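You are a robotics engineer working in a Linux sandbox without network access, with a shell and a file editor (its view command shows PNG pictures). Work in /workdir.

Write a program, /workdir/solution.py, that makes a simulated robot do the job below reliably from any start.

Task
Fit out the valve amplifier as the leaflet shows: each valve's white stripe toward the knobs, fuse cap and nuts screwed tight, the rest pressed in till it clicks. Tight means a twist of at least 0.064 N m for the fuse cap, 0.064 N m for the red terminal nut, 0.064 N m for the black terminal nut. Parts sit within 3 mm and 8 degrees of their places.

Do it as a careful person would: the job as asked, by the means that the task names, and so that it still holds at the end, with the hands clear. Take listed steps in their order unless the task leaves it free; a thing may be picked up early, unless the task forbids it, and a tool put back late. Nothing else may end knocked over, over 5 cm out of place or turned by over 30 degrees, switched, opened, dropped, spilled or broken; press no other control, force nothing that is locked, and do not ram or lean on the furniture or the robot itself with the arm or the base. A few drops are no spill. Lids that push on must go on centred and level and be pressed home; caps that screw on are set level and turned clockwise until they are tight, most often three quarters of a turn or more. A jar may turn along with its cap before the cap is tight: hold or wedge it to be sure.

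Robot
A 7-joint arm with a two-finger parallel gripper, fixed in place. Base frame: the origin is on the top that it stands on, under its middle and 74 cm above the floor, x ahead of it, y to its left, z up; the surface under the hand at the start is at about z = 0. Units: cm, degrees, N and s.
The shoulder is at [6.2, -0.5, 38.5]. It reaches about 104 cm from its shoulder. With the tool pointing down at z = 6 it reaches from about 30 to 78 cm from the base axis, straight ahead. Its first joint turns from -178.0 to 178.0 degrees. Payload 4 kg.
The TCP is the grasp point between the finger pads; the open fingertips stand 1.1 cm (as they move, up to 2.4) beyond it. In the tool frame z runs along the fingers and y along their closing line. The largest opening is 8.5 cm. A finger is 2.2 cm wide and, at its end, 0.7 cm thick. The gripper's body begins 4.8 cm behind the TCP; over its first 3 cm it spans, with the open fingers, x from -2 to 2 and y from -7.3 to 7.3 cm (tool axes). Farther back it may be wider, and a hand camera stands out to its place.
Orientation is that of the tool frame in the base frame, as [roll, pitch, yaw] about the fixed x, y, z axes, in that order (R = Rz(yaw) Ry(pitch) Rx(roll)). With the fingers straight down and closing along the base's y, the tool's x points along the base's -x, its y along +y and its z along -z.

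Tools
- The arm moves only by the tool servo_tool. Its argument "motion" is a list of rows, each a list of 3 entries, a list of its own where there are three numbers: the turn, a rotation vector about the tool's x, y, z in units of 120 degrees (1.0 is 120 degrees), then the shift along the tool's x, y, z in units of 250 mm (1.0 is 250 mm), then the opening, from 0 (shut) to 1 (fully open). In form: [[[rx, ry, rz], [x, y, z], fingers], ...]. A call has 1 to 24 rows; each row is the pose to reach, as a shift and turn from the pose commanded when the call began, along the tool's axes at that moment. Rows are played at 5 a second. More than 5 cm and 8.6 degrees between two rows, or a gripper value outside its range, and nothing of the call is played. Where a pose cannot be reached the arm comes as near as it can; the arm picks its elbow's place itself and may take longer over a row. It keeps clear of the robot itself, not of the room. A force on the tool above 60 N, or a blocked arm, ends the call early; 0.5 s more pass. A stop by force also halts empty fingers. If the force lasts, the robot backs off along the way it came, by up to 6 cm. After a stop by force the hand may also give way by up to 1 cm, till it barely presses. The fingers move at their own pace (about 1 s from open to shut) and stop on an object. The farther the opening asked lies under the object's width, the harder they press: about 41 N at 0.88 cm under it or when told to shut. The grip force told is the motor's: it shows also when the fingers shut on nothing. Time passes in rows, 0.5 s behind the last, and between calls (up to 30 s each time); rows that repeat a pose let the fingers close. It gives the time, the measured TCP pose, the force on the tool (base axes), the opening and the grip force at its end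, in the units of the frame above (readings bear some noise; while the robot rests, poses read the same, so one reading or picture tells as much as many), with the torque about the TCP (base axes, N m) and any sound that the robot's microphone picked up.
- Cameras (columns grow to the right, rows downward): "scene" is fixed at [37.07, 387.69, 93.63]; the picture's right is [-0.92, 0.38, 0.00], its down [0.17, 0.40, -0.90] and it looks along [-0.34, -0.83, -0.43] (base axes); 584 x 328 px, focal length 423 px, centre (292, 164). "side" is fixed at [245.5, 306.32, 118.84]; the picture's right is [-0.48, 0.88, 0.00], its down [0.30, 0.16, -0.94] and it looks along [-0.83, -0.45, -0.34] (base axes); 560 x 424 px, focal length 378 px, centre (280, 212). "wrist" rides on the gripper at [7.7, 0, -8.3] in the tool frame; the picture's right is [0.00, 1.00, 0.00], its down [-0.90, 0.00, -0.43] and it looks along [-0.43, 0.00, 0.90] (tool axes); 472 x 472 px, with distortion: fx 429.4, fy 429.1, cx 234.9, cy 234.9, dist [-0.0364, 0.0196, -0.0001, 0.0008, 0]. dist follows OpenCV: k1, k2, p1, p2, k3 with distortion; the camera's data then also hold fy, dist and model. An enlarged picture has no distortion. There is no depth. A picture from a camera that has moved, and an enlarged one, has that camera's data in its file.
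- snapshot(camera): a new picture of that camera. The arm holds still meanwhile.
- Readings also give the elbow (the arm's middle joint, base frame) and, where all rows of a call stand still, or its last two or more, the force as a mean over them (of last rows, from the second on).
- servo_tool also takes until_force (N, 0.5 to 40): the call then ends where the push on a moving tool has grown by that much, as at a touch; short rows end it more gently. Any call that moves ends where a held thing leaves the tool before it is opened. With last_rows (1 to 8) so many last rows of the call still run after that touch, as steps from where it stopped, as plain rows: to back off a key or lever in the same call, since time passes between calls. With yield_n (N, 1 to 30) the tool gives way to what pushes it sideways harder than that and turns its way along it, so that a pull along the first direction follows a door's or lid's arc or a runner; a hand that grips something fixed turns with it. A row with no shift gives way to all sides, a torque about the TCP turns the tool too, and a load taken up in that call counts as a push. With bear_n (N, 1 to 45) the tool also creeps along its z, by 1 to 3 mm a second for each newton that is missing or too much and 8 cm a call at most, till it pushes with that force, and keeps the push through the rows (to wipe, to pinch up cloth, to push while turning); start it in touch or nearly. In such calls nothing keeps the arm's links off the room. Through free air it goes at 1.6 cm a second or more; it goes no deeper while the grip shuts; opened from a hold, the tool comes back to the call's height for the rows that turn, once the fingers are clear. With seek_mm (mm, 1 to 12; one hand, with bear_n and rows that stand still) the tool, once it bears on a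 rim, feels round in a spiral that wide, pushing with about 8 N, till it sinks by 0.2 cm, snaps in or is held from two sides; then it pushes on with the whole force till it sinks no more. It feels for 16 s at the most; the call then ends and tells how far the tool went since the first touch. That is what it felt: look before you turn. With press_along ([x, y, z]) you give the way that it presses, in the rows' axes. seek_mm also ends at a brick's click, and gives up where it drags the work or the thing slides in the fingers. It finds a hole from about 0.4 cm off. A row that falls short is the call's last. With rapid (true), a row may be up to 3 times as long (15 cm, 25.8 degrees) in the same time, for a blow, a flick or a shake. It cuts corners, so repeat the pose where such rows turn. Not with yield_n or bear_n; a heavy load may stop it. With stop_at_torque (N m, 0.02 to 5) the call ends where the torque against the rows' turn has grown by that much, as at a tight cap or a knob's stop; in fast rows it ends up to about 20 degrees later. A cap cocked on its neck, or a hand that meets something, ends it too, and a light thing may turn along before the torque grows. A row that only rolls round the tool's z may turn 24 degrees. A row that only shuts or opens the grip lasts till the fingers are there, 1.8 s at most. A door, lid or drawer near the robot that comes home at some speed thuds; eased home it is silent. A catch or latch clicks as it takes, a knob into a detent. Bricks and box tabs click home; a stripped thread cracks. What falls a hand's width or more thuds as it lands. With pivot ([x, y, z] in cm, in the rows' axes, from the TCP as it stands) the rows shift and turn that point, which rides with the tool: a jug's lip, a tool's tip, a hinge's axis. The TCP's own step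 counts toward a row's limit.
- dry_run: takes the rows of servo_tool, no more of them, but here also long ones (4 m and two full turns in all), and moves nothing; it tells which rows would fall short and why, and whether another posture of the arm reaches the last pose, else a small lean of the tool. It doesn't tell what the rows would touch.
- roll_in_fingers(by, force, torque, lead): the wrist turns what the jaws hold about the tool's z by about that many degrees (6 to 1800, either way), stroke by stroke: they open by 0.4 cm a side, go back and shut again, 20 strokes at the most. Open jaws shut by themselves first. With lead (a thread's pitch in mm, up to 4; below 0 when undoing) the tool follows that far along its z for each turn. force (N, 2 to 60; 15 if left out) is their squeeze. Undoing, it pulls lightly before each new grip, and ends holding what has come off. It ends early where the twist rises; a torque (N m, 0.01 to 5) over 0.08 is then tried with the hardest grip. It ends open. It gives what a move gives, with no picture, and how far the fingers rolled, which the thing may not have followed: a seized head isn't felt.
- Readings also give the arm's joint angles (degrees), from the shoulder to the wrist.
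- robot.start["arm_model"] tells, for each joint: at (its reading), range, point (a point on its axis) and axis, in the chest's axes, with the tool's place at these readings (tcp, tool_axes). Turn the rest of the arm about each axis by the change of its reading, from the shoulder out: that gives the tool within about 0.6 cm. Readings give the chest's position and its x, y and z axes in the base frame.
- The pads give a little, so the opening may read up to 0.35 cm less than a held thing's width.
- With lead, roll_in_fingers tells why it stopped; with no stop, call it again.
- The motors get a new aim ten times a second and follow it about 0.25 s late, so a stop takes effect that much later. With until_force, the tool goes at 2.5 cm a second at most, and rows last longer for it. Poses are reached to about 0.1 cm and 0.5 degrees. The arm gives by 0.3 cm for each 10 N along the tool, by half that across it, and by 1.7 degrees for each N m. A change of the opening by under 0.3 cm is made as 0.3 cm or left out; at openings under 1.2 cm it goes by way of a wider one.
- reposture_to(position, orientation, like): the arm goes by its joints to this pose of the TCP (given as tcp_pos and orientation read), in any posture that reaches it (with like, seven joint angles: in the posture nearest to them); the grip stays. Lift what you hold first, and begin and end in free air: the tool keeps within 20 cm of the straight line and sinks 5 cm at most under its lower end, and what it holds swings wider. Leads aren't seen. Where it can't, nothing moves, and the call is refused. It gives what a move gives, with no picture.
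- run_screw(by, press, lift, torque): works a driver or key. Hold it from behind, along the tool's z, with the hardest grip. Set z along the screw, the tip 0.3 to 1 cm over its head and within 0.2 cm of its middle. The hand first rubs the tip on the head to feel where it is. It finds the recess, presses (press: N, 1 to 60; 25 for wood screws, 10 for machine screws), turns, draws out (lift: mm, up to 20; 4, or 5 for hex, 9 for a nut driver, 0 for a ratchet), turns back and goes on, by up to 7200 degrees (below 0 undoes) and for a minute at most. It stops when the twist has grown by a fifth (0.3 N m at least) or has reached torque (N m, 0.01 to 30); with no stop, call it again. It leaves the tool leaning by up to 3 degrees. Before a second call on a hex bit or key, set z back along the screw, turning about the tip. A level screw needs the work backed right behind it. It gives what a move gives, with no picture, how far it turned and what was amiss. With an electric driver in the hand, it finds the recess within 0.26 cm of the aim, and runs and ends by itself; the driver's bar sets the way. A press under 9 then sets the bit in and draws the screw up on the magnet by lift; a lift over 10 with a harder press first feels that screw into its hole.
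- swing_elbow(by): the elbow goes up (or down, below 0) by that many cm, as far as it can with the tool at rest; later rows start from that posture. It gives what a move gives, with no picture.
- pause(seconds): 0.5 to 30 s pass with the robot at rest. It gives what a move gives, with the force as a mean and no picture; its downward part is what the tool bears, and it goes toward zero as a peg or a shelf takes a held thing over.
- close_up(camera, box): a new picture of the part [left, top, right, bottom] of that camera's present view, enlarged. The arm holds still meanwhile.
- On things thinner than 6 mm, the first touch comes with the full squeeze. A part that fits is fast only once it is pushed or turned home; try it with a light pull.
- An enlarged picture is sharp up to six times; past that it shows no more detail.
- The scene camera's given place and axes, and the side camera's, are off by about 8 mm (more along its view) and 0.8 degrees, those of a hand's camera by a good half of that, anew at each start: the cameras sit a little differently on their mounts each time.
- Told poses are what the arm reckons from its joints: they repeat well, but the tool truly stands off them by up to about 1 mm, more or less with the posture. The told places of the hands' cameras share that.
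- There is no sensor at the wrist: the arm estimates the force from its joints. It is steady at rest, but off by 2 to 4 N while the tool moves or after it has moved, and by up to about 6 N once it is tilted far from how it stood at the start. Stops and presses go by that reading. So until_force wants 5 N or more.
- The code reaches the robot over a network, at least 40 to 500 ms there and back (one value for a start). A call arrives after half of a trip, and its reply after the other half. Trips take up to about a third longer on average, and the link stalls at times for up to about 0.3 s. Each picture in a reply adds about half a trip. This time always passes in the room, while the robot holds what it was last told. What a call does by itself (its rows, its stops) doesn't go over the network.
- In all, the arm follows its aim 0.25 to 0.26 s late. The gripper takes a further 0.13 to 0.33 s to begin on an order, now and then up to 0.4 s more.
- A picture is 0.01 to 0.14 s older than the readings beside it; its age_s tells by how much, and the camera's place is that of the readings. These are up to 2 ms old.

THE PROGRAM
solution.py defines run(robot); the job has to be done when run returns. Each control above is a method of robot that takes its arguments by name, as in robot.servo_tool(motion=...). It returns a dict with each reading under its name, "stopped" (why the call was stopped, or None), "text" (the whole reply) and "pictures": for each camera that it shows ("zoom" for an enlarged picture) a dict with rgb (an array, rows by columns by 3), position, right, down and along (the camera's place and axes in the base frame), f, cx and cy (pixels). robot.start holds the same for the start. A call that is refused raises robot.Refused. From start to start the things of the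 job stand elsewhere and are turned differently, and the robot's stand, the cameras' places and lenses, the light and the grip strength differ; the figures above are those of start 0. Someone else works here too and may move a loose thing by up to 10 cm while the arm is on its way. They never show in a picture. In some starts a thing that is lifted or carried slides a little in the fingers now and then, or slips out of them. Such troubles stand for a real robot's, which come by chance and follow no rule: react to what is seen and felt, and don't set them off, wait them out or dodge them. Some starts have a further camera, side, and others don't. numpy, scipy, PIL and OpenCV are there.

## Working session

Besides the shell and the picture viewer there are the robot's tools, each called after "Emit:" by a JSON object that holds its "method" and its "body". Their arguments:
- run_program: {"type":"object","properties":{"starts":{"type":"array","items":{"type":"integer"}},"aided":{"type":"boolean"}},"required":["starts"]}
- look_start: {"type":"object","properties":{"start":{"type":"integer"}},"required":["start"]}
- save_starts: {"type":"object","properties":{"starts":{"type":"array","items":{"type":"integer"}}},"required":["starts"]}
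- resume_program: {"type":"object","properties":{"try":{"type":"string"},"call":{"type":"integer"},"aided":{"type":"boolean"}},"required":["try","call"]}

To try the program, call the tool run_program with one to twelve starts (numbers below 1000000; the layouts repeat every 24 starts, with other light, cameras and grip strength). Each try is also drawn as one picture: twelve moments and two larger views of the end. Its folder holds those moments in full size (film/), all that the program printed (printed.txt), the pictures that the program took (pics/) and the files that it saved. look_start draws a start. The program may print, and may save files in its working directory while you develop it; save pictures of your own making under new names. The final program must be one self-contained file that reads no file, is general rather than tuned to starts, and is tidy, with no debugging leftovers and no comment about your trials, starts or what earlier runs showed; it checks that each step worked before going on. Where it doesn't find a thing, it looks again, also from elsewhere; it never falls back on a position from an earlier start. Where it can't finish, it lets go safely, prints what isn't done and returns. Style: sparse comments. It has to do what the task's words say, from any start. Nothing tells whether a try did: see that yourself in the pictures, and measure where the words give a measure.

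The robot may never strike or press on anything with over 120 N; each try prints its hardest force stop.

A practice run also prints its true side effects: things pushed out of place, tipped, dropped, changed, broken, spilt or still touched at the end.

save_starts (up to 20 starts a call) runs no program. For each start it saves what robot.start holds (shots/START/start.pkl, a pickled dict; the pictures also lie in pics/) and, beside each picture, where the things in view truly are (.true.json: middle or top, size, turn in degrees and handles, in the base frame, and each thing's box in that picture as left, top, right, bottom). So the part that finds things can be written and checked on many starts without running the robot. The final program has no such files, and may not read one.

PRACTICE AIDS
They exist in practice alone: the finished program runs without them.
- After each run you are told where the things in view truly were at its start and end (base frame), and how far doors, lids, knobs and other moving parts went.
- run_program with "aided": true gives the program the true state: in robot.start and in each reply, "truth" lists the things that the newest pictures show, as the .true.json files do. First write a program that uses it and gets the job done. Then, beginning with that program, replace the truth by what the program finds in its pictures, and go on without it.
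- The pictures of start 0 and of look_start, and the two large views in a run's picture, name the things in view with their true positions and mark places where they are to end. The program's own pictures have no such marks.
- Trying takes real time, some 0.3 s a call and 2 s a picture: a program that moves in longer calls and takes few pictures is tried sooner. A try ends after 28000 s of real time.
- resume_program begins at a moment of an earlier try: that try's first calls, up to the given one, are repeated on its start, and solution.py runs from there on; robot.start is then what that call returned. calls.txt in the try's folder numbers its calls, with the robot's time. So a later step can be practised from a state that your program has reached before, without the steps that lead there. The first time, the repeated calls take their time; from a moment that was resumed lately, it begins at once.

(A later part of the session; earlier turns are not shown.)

```bash
cd /workdir; cat src/62_look.py src/64_grip.py src/65_plan.py
```

```text
# ---------------------------------------------------------------- close looks

def refit(world, part, views, shift, lift, tip):
    """Fits the part's edges; it may shift along the bench, lift from it and tip by about so much."""
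    loose = [shift, shift, lift, tip, tip, .01 if part.kind.round and not part.lying else 12 * shift]
    others = [b for b in world.bodies() if b is not part and b is not world.walls and b.distance(part.middle[None], 15) < 15]
    others = [b for b in others if not isinstance(b, Part) or norm(b.middle - part.middle) > 1]
    pivot, step = frame(part.middle), np.clip(part.kind.radius / 8, .08, .25)
    part.pose, share = fit_edges(part.solids, part.pose, views, pivot, loose, min(shift, .6 * part.kind.radius), others, step)
    return share


def measure(world, part, views):
    """Fits the part freely and then, if it seems to rest on a level top, as resting there."""
    kind = part.kind
    share = refit(world, part, views, .5, .5, 3 if kind.height > 4 and kind.round or kind in world.tumbled else .01)
    rest = Part(kind, part.levelled())
    levels = [0, 1.6, DECK, *world.levels(part.middle[None])] + [.4] * (kind.keyed and not part.lying)
    level = min(levels, key=lambda z: abs(z - rest.bottom))
    if abs(level - rest.bottom) < .3 and norm(rotvec(rest.pose[:3, :3].T @ part.pose[:3, :3])) < (3 if kind.height > 4 else 8):
        part.pose = raised(rest.pose, level - rest.bottom)
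        share = refit(world, part, views, .15, .02, .5 if kind.keyed and part.lying else .01)
    return share


def look_at(drive, point, along=None):
    """Views of a place from above and aslant, the second along a line if one is given. Under the plate both are low."""
    ways = slanted(50, np.arange(0, 360, 15))
    costs = 0 if along is None else (90 - np.abs(angle(ways * [1, 1, 0], along) - 90)) / 8
    options = [from_above(), (np.vstack([ways, unit(ways + .45 * EZ)]), np.r_[costs + np.zeros(24), costs + np.full(24, 2)])]
    if overhang(point) > .5:
        turns = np.arange(-60, 61, 15)
        options = [(np.vstack([slanted(slant, heading(point) + side + turns) for slant in (64, 56, 48)]),
                    np.add.outer([0, .5, 2], np.abs(turns) / 10).ravel()) for side in (-30, 30)]
    views = []
    for ways, costs in options:
        with suppress(Trouble):
            drive.aim(point, 24, ways, costs)
            views.append(drive.picture(point, 19))
    if not views:
        raise Trouble("no place to look from")
    rescan(drive.world, views, point, 5)
    return views


def hollowness(kind, pose, view):
    """Over 1 if the end that is the part's bottom in that pose shows a dark hollow."""
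    ring = circle(1, 0, 24)
    ring = ring * kind.radius if kind.round else ring / np.abs(ring).max(1)[:, None] * kind.solids[0].half[0]
    grey = np.log(view.blurred(.8)[..., 1] + 6)
    hollow, rim = (view.sample(grey, view.project(apply(pose, ring * share))) for share in kind.mouth[:2])
    return (np.median(rim) - np.percentile(hollow, 35)) / kind.mouth[2]


def find_mouth(drive, part, views):
    """Looks for the open end of a part, from more sides if need be, and makes that its bottom."""
    middle = frame(EZ * part.kind.height / 2)
    turns = [turn(EY, 0), turn(EY, 180)] + [turn(axis, a) for axis in (EX, EY) for a in (90, -90) if not part.kind.round]
    poses = [part.pose @ middle @ T @ inv(middle) for T in turns]
    ways = np.vstack([slanted(slant, np.arange(0, 360, 15)) for slant in (35, 55)])
    others = [b for b in drive.world.bodies() if b is not part]
    for looks_left in (3, 2, 1, 0):
        facing = [[v for v in views if unit(v.eye - T[:3, 3]) @ T[:3, 2] < -.35 and not hidden(T[None, :3, 3], v.eye, others)[0]]
                  for T in poses]
        depths = [np.mean([hollowness(part.kind, T, v) for v in some] or [0]) for T, some in zip(poses, facing)]
        unseen = [T for T, some in zip(poses, facing) if not some]
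        note_mouth(part, depths, len(unseen))
        if max(depths) > 1 or len(unseen) < 2 or not looks_left:
            break
        with suppress(Trouble):
            drive.aim(part.middle, 24, ways, -4 * sum(np.clip(-ways @ T[:3, 2], .3, .55) / .25 for T in unseen))
            views.append(drive.picture(part.middle, 19))
    part.pose = unseen[0] if max(depths) <= 1 and unseen else poses[np.argmax(depths)]


def stripe_angle(part, view):
    """Where round its axis a valve's stripe shows, as a turn from where it is thought to be."""
    turns = np.arange(-180, 180.)
    out = rot(EZ, turns) @ -EY
    P = apply(part.pose, out[:, None] * (part.solids[0].r[0] + .02) + np.outer(np.linspace(1.5, 3.2, 9), EZ))
    white = np.median(np.log(view.sample(np.float32(view.rgb), view.project(P))[..., :2].min(-1) + 10), 1)
    facing = angle(out, apply(inv(part.pose), view.eye) * [1, 1, 0])
    core = np.mean([np.roll(white, k) for k in range(-3, 4)], 0)
    rise = np.where(facing < 62, core - np.maximum(np.roll(core, 13), np.roll(core, -13)), 0)
    if rise.max() > .3:
        near = (rise.argmax() + np.arange(-13, 14)) % 360
        weights = np.clip(white[near] - (core[near[13]] - .6 * rise.max()), 0, .3 * rise.max())
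        return turns[near[13]] + np.average(np.arange(-13, 14), weights=weights), facing[near[13]]


def find_stripe(drive, part, views):
    """Walks round an upright valve till its stripe shows from the front, and turns its frame to match."""
    base, headings = apply(part.pose, 2.4 * EZ), np.arange(0, 360, 15)
    view, seen, hint = views[-1], [], None
    for _ in range(6):
        seen.append(heading(view.eye - base))
        copy = Part(part.kind, part.pose)
        refit(drive.world, copy, [view], .1, .05, .01)
        if found := stripe_angle(copy, view):
            part.pose = part.pose @ turn(EZ, found[0])
            if found[1] < (25 if hint is None else 45):
                part.keyed = True
                return
            hint = heading(-part.pose[:3, 1])
        if hint is None:
            costs = -np.minimum(np.abs(wrap(headings[:, None] - seen)).min(1), 110) / 15
        else:
            costs = np.abs(wrap(headings - hint)) / 8
        try:
            drive.aim(base, 22, np.vstack([slanted(55, headings), slanted(40, headings)]), np.r_[costs, costs + 1.5])
        except Trouble:
            return
        view = drive.picture(part.middle, part.kind.height + 2)


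def likeliest(world, part, views, any_way_up):
    """The best fit among the parts and poses that look much the same from afar, and the share of its edges met."""
    rivals = []
    for kind in filter(None, (part.kind, LOOKALIKES.get(part.kind))):
        poses = [part.pose]
        if any_way_up and (kind.height < 3 or not kind.round):
            foot = frame(part.middle * [1, 1, 0] + EZ * world.levels(part.middle[None]))
            yaws = np.arange(0, 180, 30) if kind.round else heading(part.pose[:3, 2 * part.lying]) + np.array([0, 90])
            poses += [foot @ turn(EZ, yaw) @ kind.rest(tilt) for tilt, yaw in [(0, yaws[0]), *product([90], yaws)]]
        rivals += [Part(kind, T @ turn(EZ, spin), part.score) for T in poses for spin in ((0,) if kind.round else (0, 90))]
    shares = [measure(world, rival, views) for rival in rivals]
    return rivals[np.argmax(shares)], max(shares)


def examine(drive, guess, kind):
    """Looks closely where a part of that kind is thought to be and gives what is there, or None."""
    world, tumbled = drive.world, kind in drive.world.tumbled
    views = look_at(drive, guess.middle, guess.pose[:3, 2] if kind.mouth and guess.lying else None)
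    near = [p for p in world.parts if not p.seat and p.kind in (kind, LOOKALIKES.get(kind)) and norm(p.middle - guess.middle) < 3]
    part = min(near, key=lambda p: norm(p.middle - guess.middle), default=guess)
    if near:
        world.parts.remove(part)
    elif any(p.distance(guess.middle[None])[0] < 0 for p in world.parts):
        return None
    part, share = likeliest(world, part, views, tumbled)
    if share < (.3 if near else .55):
        return None
    world.parts.append(part)
    if kind is SHIELD or kind.mouth and tumbled:
        find_mouth(drive, part, views)
        part.pose = likeliest(world, part, views, False)[0].pose
    part.checked = True
    if kind.keyed and part.tilt < 10:
        find_stripe(drive, part, views)
    return part


def follow_amplifier(drive):
    """Finds the amplifier again, with all that is fitted to it."""
    world, pose = drive.world, drive.world.amp.pose
    for distance, reach in ((50, 1.2), (30, .5)):
        drive.aim(apply(pose, DECK * EZ), distance, *from_above())
        view = drive.picture()
        pose, share = max((fit_edges(CHASSIS, seed, [view], seed, np.multiply([2, 2, .001, .01, .01, 4], reach), reach, step=.4)
                           for seed in [pose, *spot_amplifier(view)]), key=lambda found: found[1])
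    if share > .25:
        for part in world.parts:
            if part.seat:
                part.pose = pose @ inv(world.amp.pose) @ part.pose
        world.amp.pose = pose


def sight_amplifier(drive):
    """The amplifier's pose as it shows from here, which takes in the arm's error in this posture."""
    world, view = drive.world, drive.picture()
    others = [p for p in world.parts if p.seat] + [STAND, drive.held]
    pivot = frame(drive.held.middle * [1, 1, 0] + DECK * EZ)
    pose, share = fit_edges(CHASSIS, world.amp.pose, [view], pivot, [.1, .1, .03, .01, .01, .1], .3, others)
    if share < .25:
        raise Shifted("the amplifier isn't where it was")
    return pose
# ---------------------------------------------------------------- how a part sits in the fingers

def edge_pixels(view):
    """The edges in a picture that aren't the hand's, and the direction of each as one of eight."""
    view.shut_out([])
    soft = cv2.GaussianBlur(view.soft, (0, 0), 1.2)
    dx, dy = (np.int16(100 * cv2.Sobel(soft, -1, *order)) for order in ((1, 0), (0, 1)))
    rows, columns = np.nonzero((cv2.Canny(dx, dy, 80, 160, L2gradient=True) > 0) & (view.depth > 0))
    doubled = ((dx[rows, columns] + 1j * dy[rows, columns]) ** 2).sum(1)
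    return np.stack([columns, rows], 1), np.int32(np.round(np.angle(doubled) * 4 / np.pi)) % 8


class Imprint:
    """The edges that a part shows when it has just been gripped, and those that its shape gives, as points on it."""

    def __init__(self, part, view):
        uv, ways = edge_pixels(view)
        k = np.nonzero(view.silhouette(apply(part.pose, part.kind.hull), .15 * view.scale(part.middle))[uv[:, 1], uv[:, 0]])[0]
        k = k[::len(k) // 400 + 1]
        depths = norm(part.middle - view.eye) + np.arange(-7, 7, .05)
        P = view.eye + unit(view.rays(uv[k]))[:, None] * depths[:, None]
        gap = np.maximum(part.distance(P, .3), 0)
        on = gap.min(1) < .15
        shape, _, normals = outline(view, part.solids, part.pose, [], np.clip(part.kind.radius / 20, .04, .12))
        self.points = np.vstack([apply(inv(part.pose), P[np.arange(len(P)), gap.argmin(1)][on]), shape])
        self.ways = np.r_[ways[k][on], np.int32(np.round(heading(normals) / 22.5)) % 8]

    def find(self, pose, view):
        """The part's pose in the view: the one given, unless it shows clearly that it has slid between the pads."""
        uv, ways = edge_pixels(view)
        gaps = np.ones((8, *view.depth.shape), np.uint8)
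        for spread in (-1, 0, 1):
            gaps[(ways + spread) % 8, uv[:, 1], uv[:, 0]] = 0
        gaps = np.array([cv2.distanceTransform(gap, cv2.DIST_L2, 3) for gap in gaps])
        pivot = view.tool @ frame(EZ * (tip(view.opening) - 1))
        down = unit(view.tool[2, :3] * [-1, 0, -1])

        def slid(x):
            return pivot @ frame(x * [1, 0, 1], rot(EY, 15 * x[..., 1])) @ inv(pivot) @ pose

        def scores(x, blur, stride=1):
            row, column, shows = view.read(apply(slid(x), self.points[::stride]))
            met = np.where(shows, np.exp(-(gaps[self.ways[::stride], row, column] / blur) ** 2), .15)
            # Things slide down, and seldom turn.
            odd = norm(x - np.maximum(x @ down, 0)[..., None] * down)
            return met.sum(-1) / (met.shape[-1] + 60 / stride) - .02 * norm(x) - .06 * odd

        def polish(x, steps):
            for step in steps:
                tries = x + step * cube
                score = scores(tries, max(1.5, step * px))
                x = tries[score.argmax()]
            return score.max(), x

        px, cube = view.scale(pivot[:3, 3]), np.array(list(product((0, -1, 1), repeat=3)))
        grid = np.array(list(product(np.linspace(-1.8, 1.8, 19), repeat=3)))
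        seeds = [*grid[np.argsort(-scores(grid, .15 * px, 2))[:30]], np.zeros(3)]
        best, x = max((polish(seed, np.repeat([.12, .06, .03, .015], 3)) for seed in seeds), key=lambda found: found[0])
        still = polish(np.zeros(3), [.04, .02, .02])[0]
        note_slip(x, best, still)
        return slid(x) if best > max(still + .06, .15 + .1 * norm(x)) else pose
# ---------------------------------------------------------------- choosing a grip

Hold = namedtuple("Hold", "cost tool width")
Stance = namedtuple("Stance", "cost tool opening rise postures")
Plan = namedtuple("Plan", "cost hold taking leaving goal")
CLEAR = 13.5
# Ways to come down: how much wider than the part, how far to one side of it, and a cost.
GAPES = [(2.2, 0, 0), (1.2, 0, .4), (.6, 0, 1.5), (2.2, .75, 3), (2.2, -.75, 3)]


@cache
def holds(kind):
    """The grips on a part, as the tool's pose in its frame; they lean about the closing line."""
    if kind.height > 4:
        depths, asides = {1.5: 0, .9: .6, .45: 2, .1: 7, -.3: 14}, {0: 0}
        leans = np.array([0, 10, 20, 30, 45, 60, 70, 80, 90, 105, 120, 135, 150])
    else:
        depths, asides = {.65: 0, .4: .5, .15: 1.2, 0: 4, -.15: 6}, {0: 0, .2: .4, .4: .8, .6: 1.2, 1: 16}
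        leans = np.array([0, 10, 18, 24, 30, 37, 45, 60, 75, 90, 120, 135, 150])
    across = [(1.5 * k + .3 * (lean < 0), frame(EZ * height, rot(EZ, spin) @ rot(EY, 180 + lean)), kind.width(height, spin))
              for (k, height), lean, spin in product(enumerate(kind.holds), {*leans, *-leans}, (0,) if kind.round else (0, 90))]
    # A grip from end to end serves to bring a lying part into the open.
    endwise = [(12, frame(EZ * kind.height / 2, rot(EX, a)), kind.height) for a in (90, -90) if kind.round and kind.height < 7]
    found = []
    for (cost, middle, width), depth, aside in product(across + endwise, depths, {*asides, *(-a for a in asides)}):
        tool = middle @ frame((aside, 0, depth - tip(width)))
        P, margins = hand_balls(round(width, 1))
        if depth + kind.radius / 2 > .25 and (Body(kind.solids).distance(apply(tool, P)) > 2 * margins - .3).all():
            found.append(Hold(cost + depths[depth] + asides[abs(aside)], tool, width))
    return found


def crowding(world, tools, opening, rises, part, skip):
    """Grows as the hand, on its way down to each of the tool poses, comes near things; infinite where it touches."""
    P, margins = hand_balls(round(opening, 1))
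    W = apply(raised(tools[:, None], np.array(rises)), P)
    spare = world.distance(W, 1.3, skip) - margins
    cost = pinch(spare, .7).sum(2).max(1) / 6
    cost += 1.5 * np.maximum(.25 - world.clutter.distance(W[:, 0]), 0).sum(1)
    if part:
        spare = np.minimum(spare, part.distance(W, 1.3) - margins)
    return np.where(spare.min((1, 2)) > 0, cost, np.inf)


def hold_tools(part, hold, ease):
    """The tool's pose at each spin of the hold about the part's axis, and a cost for leaning by more than ease."""
    tools = part.pose @ turn(EZ, part.kind.spins) @ hold.tool
    lean, roll = angle(tools[:, :3, 2], -EZ), 90 - angle(tools[:, :3, 1], EZ)
    corners = tools[:, 2, 3] + tools[:, 2, 2] * tip(hold.width) - np.abs(tools[:, 2, :2]) @ [1.1, hold.width / 2]
    return tools, np.where((lean < 92) & (np.abs(roll) < 40) & (corners > .1), (lean / ease) ** 2 + (roll / 18) ** 2, np.inf)


def stances(drive, part, hold, ease, skip):
    """The best way to come down on the part with the hold, for each of its spins."""
    world, arm = drive.world, drive.arm
    middles, leaning = hold_tools(part, hold, ease)
    tools, costs, openings = middles.copy(), np.full(len(middles), np.inf), np.zeros(len(middles))
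    closed = {}
    for wider, aside, extra in GAPES if part is skip else GAPES[:3]:
        shifted, opening = middles @ frame(aside * EY), min(hold.width + wider, OPEN)
        k = np.nonzero(leaning + extra < costs)[0]
        if len(k) and aside not in closed:
            closed[aside] = leaning.copy()
            closed[aside][k] += crowding(world, shifted[k], hold.width, [0], None, skip)
        if len(k) and len(k := k[closed[aside][k] + extra < costs[k]]):
            cost = closed[aside][k] + extra + crowding(world, shifted[k], opening, [0, 1.5, 3.5, 6, 9], part, skip)
            k, cost = k[cost < costs[k]], cost[cost < costs[k]]
            tools[k], costs[k], openings[k] = shifted[k], cost, opening
    found = [Stance(np.inf, *[None] * 4)] * len(tools)
    left = np.nonzero(costs < np.inf)[0]
    k, q = arm.postures(tools[left]) if len(left) else (left, None)
    if len(k):
        k, total = left[k], costs[left[k]] + arm.strain(q)
        lowest = apply(tools[k], hand_balls(round(hold.width, 1))[0])[..., 2].min(1)
        lowest = np.minimum(lowest, apply(part.pose, part.kind.hull)[:, 2].min())
        rise = max(CLEAR, part.kind.entry + 2.5) - lowest
        good, spare = True, drive.arm_room(q)
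        for share, extra in ((.2, np.inf), (.45, 6), (.7, 3), (1, 0)):
            q, fine = arm.follow(q, raised(tools[k], share * rise))
            spare = np.minimum(spare, drive.arm_room(q))
            good &= fine & (spare > 0)
            cost = np.where(good & (lowest + share * rise > apply(part.pose, part.kind.hull)[:, 2].max() * (share < 1)),
                            total + extra + 4 * pinch(spare, 4) + drive.effort(q) / 4, np.inf)
            order = np.argsort(cost)
            for n in order:
                if cost[n] < found[k[n]].cost:
                    postures = q[order[(k[order] == k[n]) & (cost[order] < cost[n] + 4)]]
                    found[k[n]] = Stance(cost[n], tools[k[n]], openings[k[n]], share * rise[n], postures)
    return found


def plan(drive, part, goals, limit=np.inf):
    """The cheapest grip that takes the part to one of the goals, if it costs less than limit."""
    kind, best, takings = part.kind, None, {}
    fitting = any(goal.seat for goal in goals)
    ease = 22 if fitting else 50
    options = [hold._replace(cost=hold.cost + drive.whim * drive.dice.random()) for hold in holds(kind)]
    options = [(hold.cost + hold_tools(part, hold, 50)[1].min(), hold) for hold in options]
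    options = [(cost + hold_tools(goal, hold, ease)[1].min(), hold, goal) for cost, hold in options if cost < limit for goal in goals]
    for least, hold, goal in sorted(options, key=lambda option: option[0]):
        if least + (2 if best else 0) >= limit:
            break
        if id(hold) not in takings:
            takings[id(hold)] = stances(drive, part, hold, 50, part)
        taking = takings[id(hold)]
        if hold.cost + min(s.cost for s in taking) >= limit:
            continue
        leaving = stances(drive, goal, hold, ease, part)
        first, second = (np.array([s.cost for s in ends]) for ends in (taking, leaving))
        if fitting and kind.thread:
            second += sum(np.roll(second == np.inf, k) * (3, 1, .3)[abs(k) - 1] for k in (-3, -2, -1, 1, 2, 3))
        costs = hold.cost + first[:, None] + second
        if fitting and kind.keyed:
            # The glass has flats, and the jaws hold it best on those.
            costs = np.where(np.eye(len(costs)), costs + .7 * (kind.spins % 36 != 0), np.inf)
        a, b = np.unravel_index(costs.argmin(), costs.shape)
        if costs[a, b] < limit:
            limit, best = costs[a, b], Plan(costs[a, b], hold, taking[a], leaving[b], goal)
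    return best


def replan(drive, goals):
    """The cheapest way to one of the goals for the part that is held, as it now sits in the fingers."""
    part = drive.held
    hold = Hold(0, inv(part.grasp), part.width)
    plans = [Plan(stance.cost, hold, None, stance, goal) for goal in goals
             for stance in stances(drive, goal, hold, 22 if goal.seat else 50, None)[:1 if goal.seat and part.kind.keyed else None]]
    best = min(plans, key=lambda way: way.cost, default=None)
    return best if best and best.cost < np.inf else None


def open_spots(world, skip):
    """Other places on the bench with much room round them, at an easy reach and well inside its edge."""
    grid = lattice(np.arange(-52, 36, 2), np.arange(-26, 32, 2)).reshape(-1, 3)
    cells = apply(world.amp.pose, grid) * [1, 1, 0]
    room = np.minimum(world.distance(cells + EZ, 9, skip, floor=False), world.clutter.distance(cells + EZ) + 1)
    worth = room + world.distance(cells + 12 * EZ, 20, skip, floor=False) / 4 - ((norm(cells - 6 * EX) - 45) / 12) ** 2
    worth += np.minimum(grid[:, 1] + 16, 0) / 5
    if skip and skip.tilt < 45:
        room[norm((cells - skip.middle)[:, :2]) < 8] = 0
    spots = []
    for k in np.argsort(-worth):
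        if len(spots) < 4 and room[k] > 4 and all(norm(cells[k] - spot) > 15 for spot in spots):
            spots.append(cells[k])
    return spots


def lying_at(world, part, spots, count=2):
    """The best ways for the part to lie at each of the spots: with its top toward where the hand has room to lean."""
    ways, found = slanted(55, np.arange(0, 360, 30)), []
    for spot in spots:
        room = world.distance(spot + ways[:, None] * np.arange(8, 33, 4)[:, None], 12, part, floor=False).min(1)
        room -= np.abs(norm((spot + 30 * ways - 6 * EX)[:, :2]) - 55) / 10
        found += [Part(part.kind, frame(spot) @ turn(EZ, heading(way)) @ part.kind.rest(90))
                  for way in ways[np.argsort(-room)[:count]]]
    return found


def way_out(drive, part):
    """A way to drag a part from under the robot's plate: where the shut fingertips bear on it, the pull, and a posture."""
    world, arm, hull = drive.world, drive.arm, apply(part.pose, part.kind.hull)
    P, margins = hand_balls(0)
    crest = hull[hull[:, 2] > hull[:, 2].max() - .15]
    spots = np.array([crest.mean(0), (crest.mean(0) + 4 * crest[overhang(crest).argmin()]) / 5])
    R = (rot(EZ, np.arange(0, 360, 10))[:, None, None] @ rot(EY, np.arange(194, 261, 6))[:, None]
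         @ rot(EZ, np.arange(0, 360, 45))).reshape(-1, 3, 3)
    lowest = np.clip(-20 * R[:, 2], -1, 1) * [1.1, .7, 0] + EZ * tip(0)
    touches = (frame(spots[:, None], R) @ frame(-lowest)).reshape(-1, 4, 4)
    for stride, height in ((15, 0), (1, 0), (1, .4)):
        touches = touches[world.room(apply(raised(touches, height), P[::stride]), margins[::stride], part) > 0]
    touches = touches[drive.dice.permutation(len(touches))[:300]]
    pulls = np.vstack([circle(far, 0, 16) for far in (2, 4, 7)])
    room = world.distance(hull + np.multiply.outer([0, .25, .5, .75, 1], pulls)[:, :, None], 1, part, floor=False).min(2)
    gains = overhang(part.middle) - np.maximum(overhang(part.middle + pulls), -6)
    gains = gains * (room.min(0) > room[0] - .2) + drive.whim * drive.dice.random(len(pulls)) / 3
    for pull in pulls[np.argsort(-gains)[:(gains > .7).sum()]]:
        paths = np.stack([touches @ frame(-back * EZ) for back in (9, 6, 3)] + [frame(share * pull) @ touches for share in (0, .5, 1)]
                         + [frame(pull) @ touches @ frame(-back * EZ) for back in (3, 6, 9)], 1)
        for stop in (5, 4, 6, 7, 8, 2, 1, 0):
            paths = paths[world.room(apply(raised(paths[:, stop], .2), P), margins, part) > .1]
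        if len(paths) and len((found := arm.postures(paths[:, 0]))[0]):
            k, first = found
            q, cost = first, drive.effort(first)
            for stop in range(9):
                q, good = arm.follow(q, paths[k, stop])
                cost = np.where(good & (drive.arm_room(q) > .5), cost, np.inf)
            if cost.min() < np.inf:
                return paths[k[cost.argmin()], 3], pull, first[cost.argmin()]


def detour(drive, part, tries=0):
    """A way to set the part down in the open: upright, unless it is much easier to lay it."""
    spots = open_spots(drive.world, part)
    way = plan(drive, part, [Part(part.kind, frame(spot)) for spot in spots])
    if part.tilt > 45:
        way = plan(drive, part, lying_at(drive.world, part, spots), way.cost - 7 * (1 + tries) if way else np.inf) or way
        way = way or plan(drive, part, lying_at(drive.world, part, spots, 8))
    return way
```

```bash
cd /workdir; cat src/70_handle.py src/80_job.py
```

```text
# ---------------------------------------------------------------- handling

SQUEEZE = 1.2


def lower(drive, T, force=10, step=1.):
    """Comes down to T and tells how far short of it a touch stopped the hand."""
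    drive.line(T, step, until_force=force)
    return drive.tool[2, 3] - T[2, 3]


def approach(drive, stance, opening):
    drive.gape(opening)
    drive.travel(stance.postures)
    if drive.asked != opening:
        drive.grip(opening)


def centred(grasp, kind):
    """A part's pose in the tool's frame once the jaws have closed on it."""
    endwise = abs(grasp[1, 2]) > .8
    axis = unit(grasp[:3, 2] * ([0, 1, 0] if endwise else [1, 0, 1]))
    R = Rotation.align_vectors([axis], [grasp[:3, 2]])[0].as_matrix() @ grasp[:3, :3]
    if not kind.round:
        R = R @ rot(EZ, wrap(4 * heading(R[1])) / 4)
    middle = EZ * (kind.height / 2 if endwise else kind.holds[0])
    return frame(apply(grasp, middle) * [1, 0, 1], R) @ frame(-middle)


def check_place(drive, part):
    """Refines the pose of a part that lies just under the hand."""
    before, view = part.pose, drive.picture(part.middle, part.kind.height + 5)
    if hidden(part.middle[None], view.eye, [body for body in drive.world.bodies() if body is not part])[0]:
        return
    rate(drive.world, [view])
    share = refit(drive.world, part, [view], .2, .03, .01)
    if share < .25 or share < .6 and likeness(part.kind.skin, part.pose[None], [view])[0] < -.2:
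        part.pose = before
        raise Trouble(f"the {part.kind.name} has moved")


def held_picture(drive):
    part = drive.held
    part.pose = drive.tool @ part.grasp
    return drive.picture(part.middle, part.kind.height + 5)


def take(drive, part, way):
    """Comes down on the part and grips it."""
    kind, stance, before = part.kind, way.taking, part.pose
    approach(drive, stance, stance.opening)
    fingers = apply(stance.tool, hand_balls(round(stance.opening, 1))[0])
    gap = min(apply(part.pose, kind.hull)[:, 2].max() + .8 - fingers[:, 2].min(), stance.rise)
    if lower(drive, raised(stance.tool, gap)) > .5:
        raise Trouble("something is in the way")
    if not part.seat:
        check_place(drive, part)
    tool = part.pose @ inv(before) @ stance.tool
    drive.settle(raised(tool, gap))
    if lower(drive, tool) > .4:
        raise Trouble("something is in the way")
    drive.settle(tool)
    drive.grip(max(way.hold.width - SQUEEZE, 0))
    if not max(way.hold.width - .5, .3) < drive.opening < way.hold.width + .25:
        part.seat = None
        drive.world.vain.append(part.middle)
        raise Trouble(f"the grip on the {kind.name} failed")
    part.grasp, part.width, drive.held = centred(inv(drive.tool) @ part.pose, kind), way.hold.width, part
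    drive.world.parts.remove(part)
    part.imprint = Imprint(part, held_picture(drive))


def has_slid(drive):
    """Sees how the part sits in the fingers, and tells whether that has changed much."""
    part, view = drive.held, held_picture(drive)
    before, part.pose = part.pose, part.imprint.find(part.pose, view)
    part.grasp = inv(drive.tool) @ part.pose
    return norm((part.pose - before)[:3, 3]) > .3 or angle(part.pose[:3, 2], before[:3, 2]) > 3


def carry(drive, way, height):
    """Brings what is held to that height over its goal. Gives the way, which is a new one if the part slid."""
    drive.line(raised(drive.tool, way.taking.rise if way.taking else 0))
    for _ in range(4):
        drive.travel(way.leaving.postures)
        if lower(drive, raised(way.leaving.tool, min(height, way.leaving.rise))) > .5:
            raise Trouble("something is in the way")
        if not has_slid(drive):
            return way
        drive.rise(CLEAR)
        if not (way := replan(drive, [way.goal])):
            break
    raise Trouble("the part slid in the fingers")


def target(drive, way):
    """The tool's pose, nearest to the planned one, that puts the held part exactly at its goal."""
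    kind = drive.held.kind
    spins = [0] if kind.keyed and way.goal.seat else np.arange(0, 360, .5) if kind.round else kind.spins
    tools = way.goal.pose @ turn(EZ, spins) @ inv(drive.held.grasp)
    return tools[(tools[:, :3, :3] * way.leaving.tool[:3, :3]).sum((1, 2)).argmax()]


def let_go(drive, opening):
    part, drive.held = drive.held, None
    part.pose, part.score = drive.tool @ part.grasp, 2
    if part.seat:
        part.pose = drive.world.amp.pose @ frame((*part.seat, max(part.pose[2, 3], part.kind.home)))
    drive.world.parts.append(part)
    drive.grip(opening)


def set_down(drive, way):
    way = carry(drive, way, 3)
    tool = target(drive, way)
    drive.settle(raised(tool, 1))
    if lower(drive, raised(tool, -1.5), 6, .4) > 2.2:
        raise Trouble("it didn't come to rest on the bench")
    let_go(drive, way.leaving.opening)
    drive.line(raised(drive.tool, way.leaving.rise))


def draw_out(drive, part, touch, pull, posture):
    """Reaches under the robot's plate, bears lightly on the part and drags it toward the open."""
    drive.gape(0)
    drive.travel([posture])
    drive.grip(0)
    try:
        drive.line(raised(touch, .4), 1, until_force=10)
        lower(drive, raised(touch, -.8), 6, .1)
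        drive.line(down_by(drive, .15))
        drive.line(frame(pull) @ drive.tool, .6)
        part.pose = frame(pull) @ part.pose
    finally:
        drive.line(down_by(drive, drive.tool[2, 3] - touch[2, 3] - .4))
        drive.line(drive.tool @ frame(-9 * EZ))


def down_by(drive, depth):
    return raised(drive.tool, -depth)


def feel_in(drive, goal, home, slack):
    """Brings the part down into its seat, to about slack over home, which is the tool's pose with the part fitted.

    Gives home anew, as the part may have slid meanwhile.
    """
    kind, part = goal.kind, drive.held

    def is_in(spare):
        return "snap" in drive.heard or drive.tool[2, 3] - home[2, 3] < slack + spare

    drive.settle(raised(home, kind.entry - kind.home + .5))
    lower(drive, raised(home, -.1), 7, .5)
    if not is_in(0):
        before = part.grasp
        has_slid(drive)
        home = raised(home, (home @ before - home @ part.grasp)[2, 3])
    if not is_in(0):
        drive.rows([drive.tool] * 3, bear_n=10, seek_mm=5, press_along=(-drive.tool[2, :3]).tolist())
        if norm(drive.force[:2]) > 8:
            drive.line(frame(drive.force * [1, 1, 0] / 70) @ drive.tool)
    if not is_in(.2):
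        raise Trouble(f"the {kind.name} doesn't go in")
    part.seat = goal.seat
    return home


def press(drive, hardest=False):
    """Presses down, harder step by step, till it clicks or the hand slips, and takes the load off again.

    Tells whether it clicked or, if that is to count, bore the hardest push.
    """
    for _ in range(14):
        before, load = drive.tool[2, 3], drive.force[2]
        if "snap" in drive.heard or load > 46:
            break
        drive.rows(between(drive.tool, down_by(drive, .2), 4) + [down_by(drive, .2)])
        note_press(drive)
        if drive.held and load > 12 and before - drive.tool[2, 3] > .08:
            break
    borne = hardest and drive.force[2] > 44
    if drive.force[2] > 8:
        drive.line(down_by(drive, (4 - drive.force[2]) / 36))
    return "snap" in drive.heard or borne


def push_home(drive, part):
    """Presses on the top of a part in its seat, with the lowest edge of the fingertips over its axis.

    The part is fast if its top is then as low as it should be, and it has clicked or borne the hardest push.
    """
    kind, opening, options = part.kind, 2.6 * (part.kind is SHIELD), []
    part.pose = drive.world.amp.pose @ frame((*part.seat, kind.home))
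    for lean, spin in product((0, 9, -9, 18, -18, 27, -27, 36, -36), (0,) if kind.round else (0, 90)):
        if all(stance.cost > (lean / 15) ** 2 + 2 for stance in options):
            top = frame(EZ * (kind.height + .6), rot(EZ, spin) @ rot(EY, 180 + lean))
            options += stances(drive, part, Hold(0, top @ frame((1.1 * np.sign(lean), 0, -tip(opening))), opening), 15, None)
    stance = min(options, key=lambda option: option.cost)
    if stance.cost == np.inf:
        return
    approach(drive, stance, opening)
    drive.heard, pushed = "", False
    if lower(drive, raised(stance.tool, .3), 8, .5) < .2:
        drive.settle(raised(stance.tool, .3))
        lower(drive, raised(stance.tool, -.7), 6, .1)
        pushed = press(drive, hardest=True)
    excess = drive.tool[2, 3] - stance.tool[2, 3] + .6
    note_push(drive, part, pushed, excess)
    part.fast, part.pose = pushed and excess < .3, raised(part.pose, max(excess, 0))
    drive.settle(raised(stance.tool, stance.rise))


def free_turn(drive, axis, opening, drop):
    """How far the hand can turn about the upright axis, clockwise and the other way."""
    reach, turns = [], np.arange(4, 89, 4)
    for way in (-1, 1):
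        tools = axis @ turn(EZ, way * turns) @ inv(axis) @ drive.tool
        clear = np.min([crowding(drive.world, raised(tools, -drop), w, [0, drop], None, None) < np.inf
                        for w in (drive.held.width, opening)], 0)
        q, count = drive.q[None], 0
        for tool, free in zip(tools, clear):
            q, good = drive.arm.follow(q, raised(tool, -drop / 2))
            if not (free and good[0] and drive.arm_room(q)[0] > 0):
                break
            count += 1
        while count and not drive.allows(raised(tools[:count], -drop), opening):
            count -= 1
        reach.append(4 * count)
    return reach


def arc(drive, axis, degrees, drop=0.):
    count = int(abs(degrees) / 8.2) + 1
    share = np.r_[np.arange(1, count + 1), count] / count
    return raised(axis @ turn(EZ, degrees * share) @ inv(axis) @ drive.tool, -drop * share)


def screw_on(drive, goal, home):
    """Sets the part on its thread and turns it clockwise till several strokes in a row meet a stop at once."""
    part, (length, pitch) = drive.held, goal.kind.thread
    axis = frame((home @ part.grasp)[:3, 3])
    forward, back = free_turn(drive, axis, part.width + .7, drive.tool[2, 3] - home[2, 3])
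    if (stroke := forward + back) < 24:
        raise Trouble("no room to turn")
    drive.rows(arc(drive, axis, back))
    start = axis @ turn(EZ, back) @ inv(axis) @ home
    if not part.seat:
        start = feel_in(drive, goal, start, length + .12)
    height, posture, stalls = drive.tool[2, 3] - start[2, 3], drive.q, 0
    for _ in range(4500 // stroke):
        drop = np.clip(height, 0, pitch * stroke / 360)
        drive.grip(part.width - SQUEEZE)
        begun, height = drive.tool, height - drop
        stopped = drive.rows(arc(drive, axis, -stroke, drop + .1), stop_at_torque=.13)
        turned = norm(rotvec(begun[:3, :3].T @ drive.tool[:3, :3]))
        stalls = stalls + 1 if stopped and turned < 15 else 0
        note_turn(drive, stroke * (_ + 1), stopped, turned, height)
        if stopped:
            # Once the part is tight, the fingers slip on it.
            drive.rows(arc(drive, axis, turned - stroke, drive.tool[2, 3] - begun[2, 3] + drop + .1))
        drive.grip(part.width + .7)
        if stalls >= 4 and height < .05:
            drive.rows(arc(drive, axis, forward))
            return True
        drive.rows(arc(drive, axis, stroke))
        drive.line(raised(start, height))
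        if np.abs(drive.q - posture).max() > 20:
            break
    drive.rows(arc(drive, axis, -back))
    return False


def shows(drive, part):
    """Whether the part shows where it should be, from here or else from above."""
    for again in (False, True):
        if again:
            drive.aim(part.middle, 20, *from_above(25))
        if refit(drive.world, Part(part.kind, part.pose), [drive.picture(part.middle, 9)], .2, .1, .01) > .5:
            return True
    return False


def make_fast(drive, part):
    """Sees to a part that has been left in its seat. If it won't stay there, it counts as loose again."""
    if part.kind is FUSE:
        part.fast = shows(drive, part)
    elif not part.fast:
        push_home(drive, part)
    note_fit(drive, part, part.fast)
    if not part.fast:
        part.seat = None
        drive.world.tumble(part.kind)
        raise Trouble(f"the {part.kind.name} isn't fast")


def fit(drive, way):
    """Puts what is held into its seat, unless it is there, and makes it fast."""
    world, part, kind = drive.world, drive.held, drive.held.kind
    if part.seat:
        home = down_by(drive, part.pose[2, 3] - way.goal.pose[2, 3])
    else:
        way = carry(drive, way, kind.entry - kind.home + 2)
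        home = sight_amplifier(drive) @ inv(world.amp.pose) @ target(drive, way)
    drive.heard = ""
    if kind.thread:
        if not screw_on(drive, way.goal, home):
            raise Trouble(f"the {kind.name} isn't tight")
        part.fast = True
    else:
        home = feel_in(drive, way.goal, home, 1 if kind is FUSE else .35)
        # Pressing a short part could let the fingers slip down onto the deck.
        clicked = "snap" in drive.heard or kind.height > 4 and press(drive)
        part.fast = clicked and drive.tool[2, 3] - home[2, 3] < .25
        note_home(drive, clicked, home)
    let_go(drive, min(way.leaving.opening, part.width + (.7 if kind.thread else 1.2)))
    drive.line(raised(drive.tool, way.leaving.rise))
    part.pose = way.goal.pose
    make_fast(drive, part)
# ---------------------------------------------------------------- the job

def get_to_know(drive):
    world = drive.world
    drive.line(raised(drive.tool, max(0, 40 - drive.tool[2, 3])))
    amp, view = find_amplifier(drive)
    world.furnish(amp)
    views = [view]
    calibrate(drive, views)
    world.furnish(world.amp.pose)
    bench = survey(drive)
    for reach in (.6, .3):
        fit_mount(drive, views + bench, reach)
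    world.furnish(world.amp.pose)
    views = views[:3] + bench
    world.wood = wood_shade(views, world)
    for view in views:
        view.shut_out([STAND, world.amp])
        view.weigh(world.wood)
    find_fixtures(world, views)
    rate(world, views)
    find_holder(world, views)
    rescan(world, views, np.zeros(3), 200)
    world.explored = True
    # A tall part that has been overlooked could be knocked over.
    if Counter(kind for kind, _ in STEPS if kind.height > 4) - Counter(p.kind for p in world.parts):
        look_everywhere(drive)
    world.bare = world.clutter.gap > .8


def look_everywhere(drive):
    world, views = drive.world, survey(drive)
    rate(world, views)
    find_holder(world, views)
    rescan(world, views, np.zeros(3), 200)


def look_round(drive, place):
    drive.aim(place * [1, 1, 0], 40, *from_above())
    rescan(drive.world, [drive.picture()], place, 16)


def find_fallen(drive):
    """Looks for a part that has slipped out: where that happened, and everywhere if it isn't there."""
    world = drive.world
    (kind, place), world.fallen = world.fallen, None
    before = [p for p in world.parts if p.kind is kind]
    with suppress(Trouble):
        look_round(drive, place)
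    if kind is FUSE:
        expect_fuse(world)
    if sum(p.kind is kind for p in world.parts) <= len(before):
        look_everywhere(drive)
    for part in world.parts:
        part.score += part.kind is kind and all(norm(part.middle - p.middle) > 2 for p in before)


def search(drive, kind):
    """Looks all over the bench and under the robot's plate, twice. After each look it yields the round's number."""
    for rounds in (1, 2):
        look_everywhere(drive)
        yield rounds
        for nook in NOOKS if kind in drive.world.tumbled else ():
            with suppress(Trouble):
                look_at(drive, nook)
            yield rounds
        drive.world.tumble(kind)


def fetch(drive, kind):
    """A loose part of that kind, measured closely. Looks round where it was and then everywhere, if need be."""
    world, vain, looks, surveys = drive.world, list(drive.world.vain), search(drive, kind), 0

    def misses(part, radius):
        return sum(norm(part.middle - place) < radius for place in vain)

    def promise(part):
        return part.score + 2 * (part.kind is kind) + .5 * bool(misses(part, 14)) - 3 * misses(part, 2.5)

    for _ in range(28):
        guess = max((p for p in world.parts if not p.seat and misses(p, 2.5) < 2 + surveys
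                     and (p.kind is kind or p.kind is LOOKALIKES.get(kind) and not p.checked)), key=promise, default=None)
        if not guess:
            if not (surveys := next(looks, 0)):
                break
        elif not (part := examine(drive, guess, kind)):
            vain.append(guess.middle)
            look_round(drive, guess.middle)
        elif part.kind is kind:
            return part
    raise Missing(f"no {kind.name} is in sight")


def make_room(drive, part):
    """Puts one of the part's neighbours aside."""
    gaps = {p: part.distance(apply(p.pose, p.kind.hull), 9).min() for p in drive.world.parts if p is not part and not p.seat}
    for guess in sorted(gaps, key=gaps.get)[:3]:
        if gaps[guess] < 7 and (other := examine(drive, guess, guess.kind)) and (way := detour(drive, other)):
            take(drive, other, way)
            return set_down(drive, way)
    raise Trouble(f"no way to grip the {part.kind.name}")


def advance(drive, kind, place, tries):
    """Takes a part to its seat, or nearer to it."""
    world = drive.world
    part = next((p for p in world.parts if p.kind is kind and p.seat == place), None) or fetch(drive, kind)
    if part.seat and not kind.thread:
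        return make_fast(drive, part)
    seat = Part(kind, world.amp.pose @ frame((*place, kind.home)))
    seat.seat = place

    def direct(limit):
        return plan(drive, part, [seat], limit + 4 * tries) if part.keyed or not kind.keyed else None

    limit = np.inf if part.seat or kind is FUSE else 20 if part.tilt < 45 else 7
    way = direct(limit) or detour(drive, part, tries) or direct(np.inf)
    if not way:
        way = overhang(part.middle) > -3 and way_out(drive, part)
        return draw_out(drive, part, *way) if way else make_room(drive, part)
    take(drive, part, way)
    (fit if way.goal is seat else set_down)(drive, way)


def recover(drive):
    """Gets the hand empty and into free air."""
    world, part = drive.world, drive.held
    if part and not part.seat:
        with suppress(Trouble):
            drive.rise(CLEAR + 5)
            has_slid(drive)
            spots = open_spots(world, None)
            upright = [Part(part.kind, frame(spot)) for spot in spots]
            if way := replan(drive, upright) or replan(drive, lying_at(world, part, spots)):
                set_down(drive, way)
        if drive.held:
            with suppress(Trouble):
                lower(drive, down_by(drive, drive.lowest() + .5), 6)
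    with suppress(Trouble):
        if drive.held:
            let_go(drive, min(part.width + .8, OPEN))
        elif drive.opening > drive.asked + .2:
            drive.grip(min(drive.opening + 1.2, OPEN))
        drive.rise(CLEAR + 2)


def steps_left(world):
    return [(kind, place) for kind, place in STEPS if not any(p.kind is kind and p.seat == place and p.fast for p in world.parts)]


def work(drive):
    tries = 0
    while (steps := steps_left(drive.world)) and tries < 12:
        try:
            if drive.world.fallen:
                find_fallen(drive)
            advance(drive, *steps[0], tries)
        except Missing:
            raise
        except Trouble as trouble:
            note_trouble(drive, trouble)
            drive.whim += 1
            if drive.whim > 1:
                drive.world.tumble(steps[0][0])
            recover(drive)
            if isinstance(trouble, Shifted):
                follow_amplifier(drive)
        tries += 1
        if steps_left(drive.world) != steps:
            tries, drive.whim, drive.world.vain = 0, 0, []


def run(robot):
    drive = Driver(robot, World())
    try:
        get_to_know(drive)
        work(drive)
    except Trouble as trouble:
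        print(f"Stopped: {trouble}.")
    recover(drive)
    with suppress(Trouble):
        drive.rise(CLEAR + 12)
        if drive.world.explored:
            drive.aim(drive.world.at(0, -3, DECK), 46, *from_above())
    if steps := steps_left(drive.world):
        print("Not done:", ", ".join(kind.name for kind, _ in steps))
```

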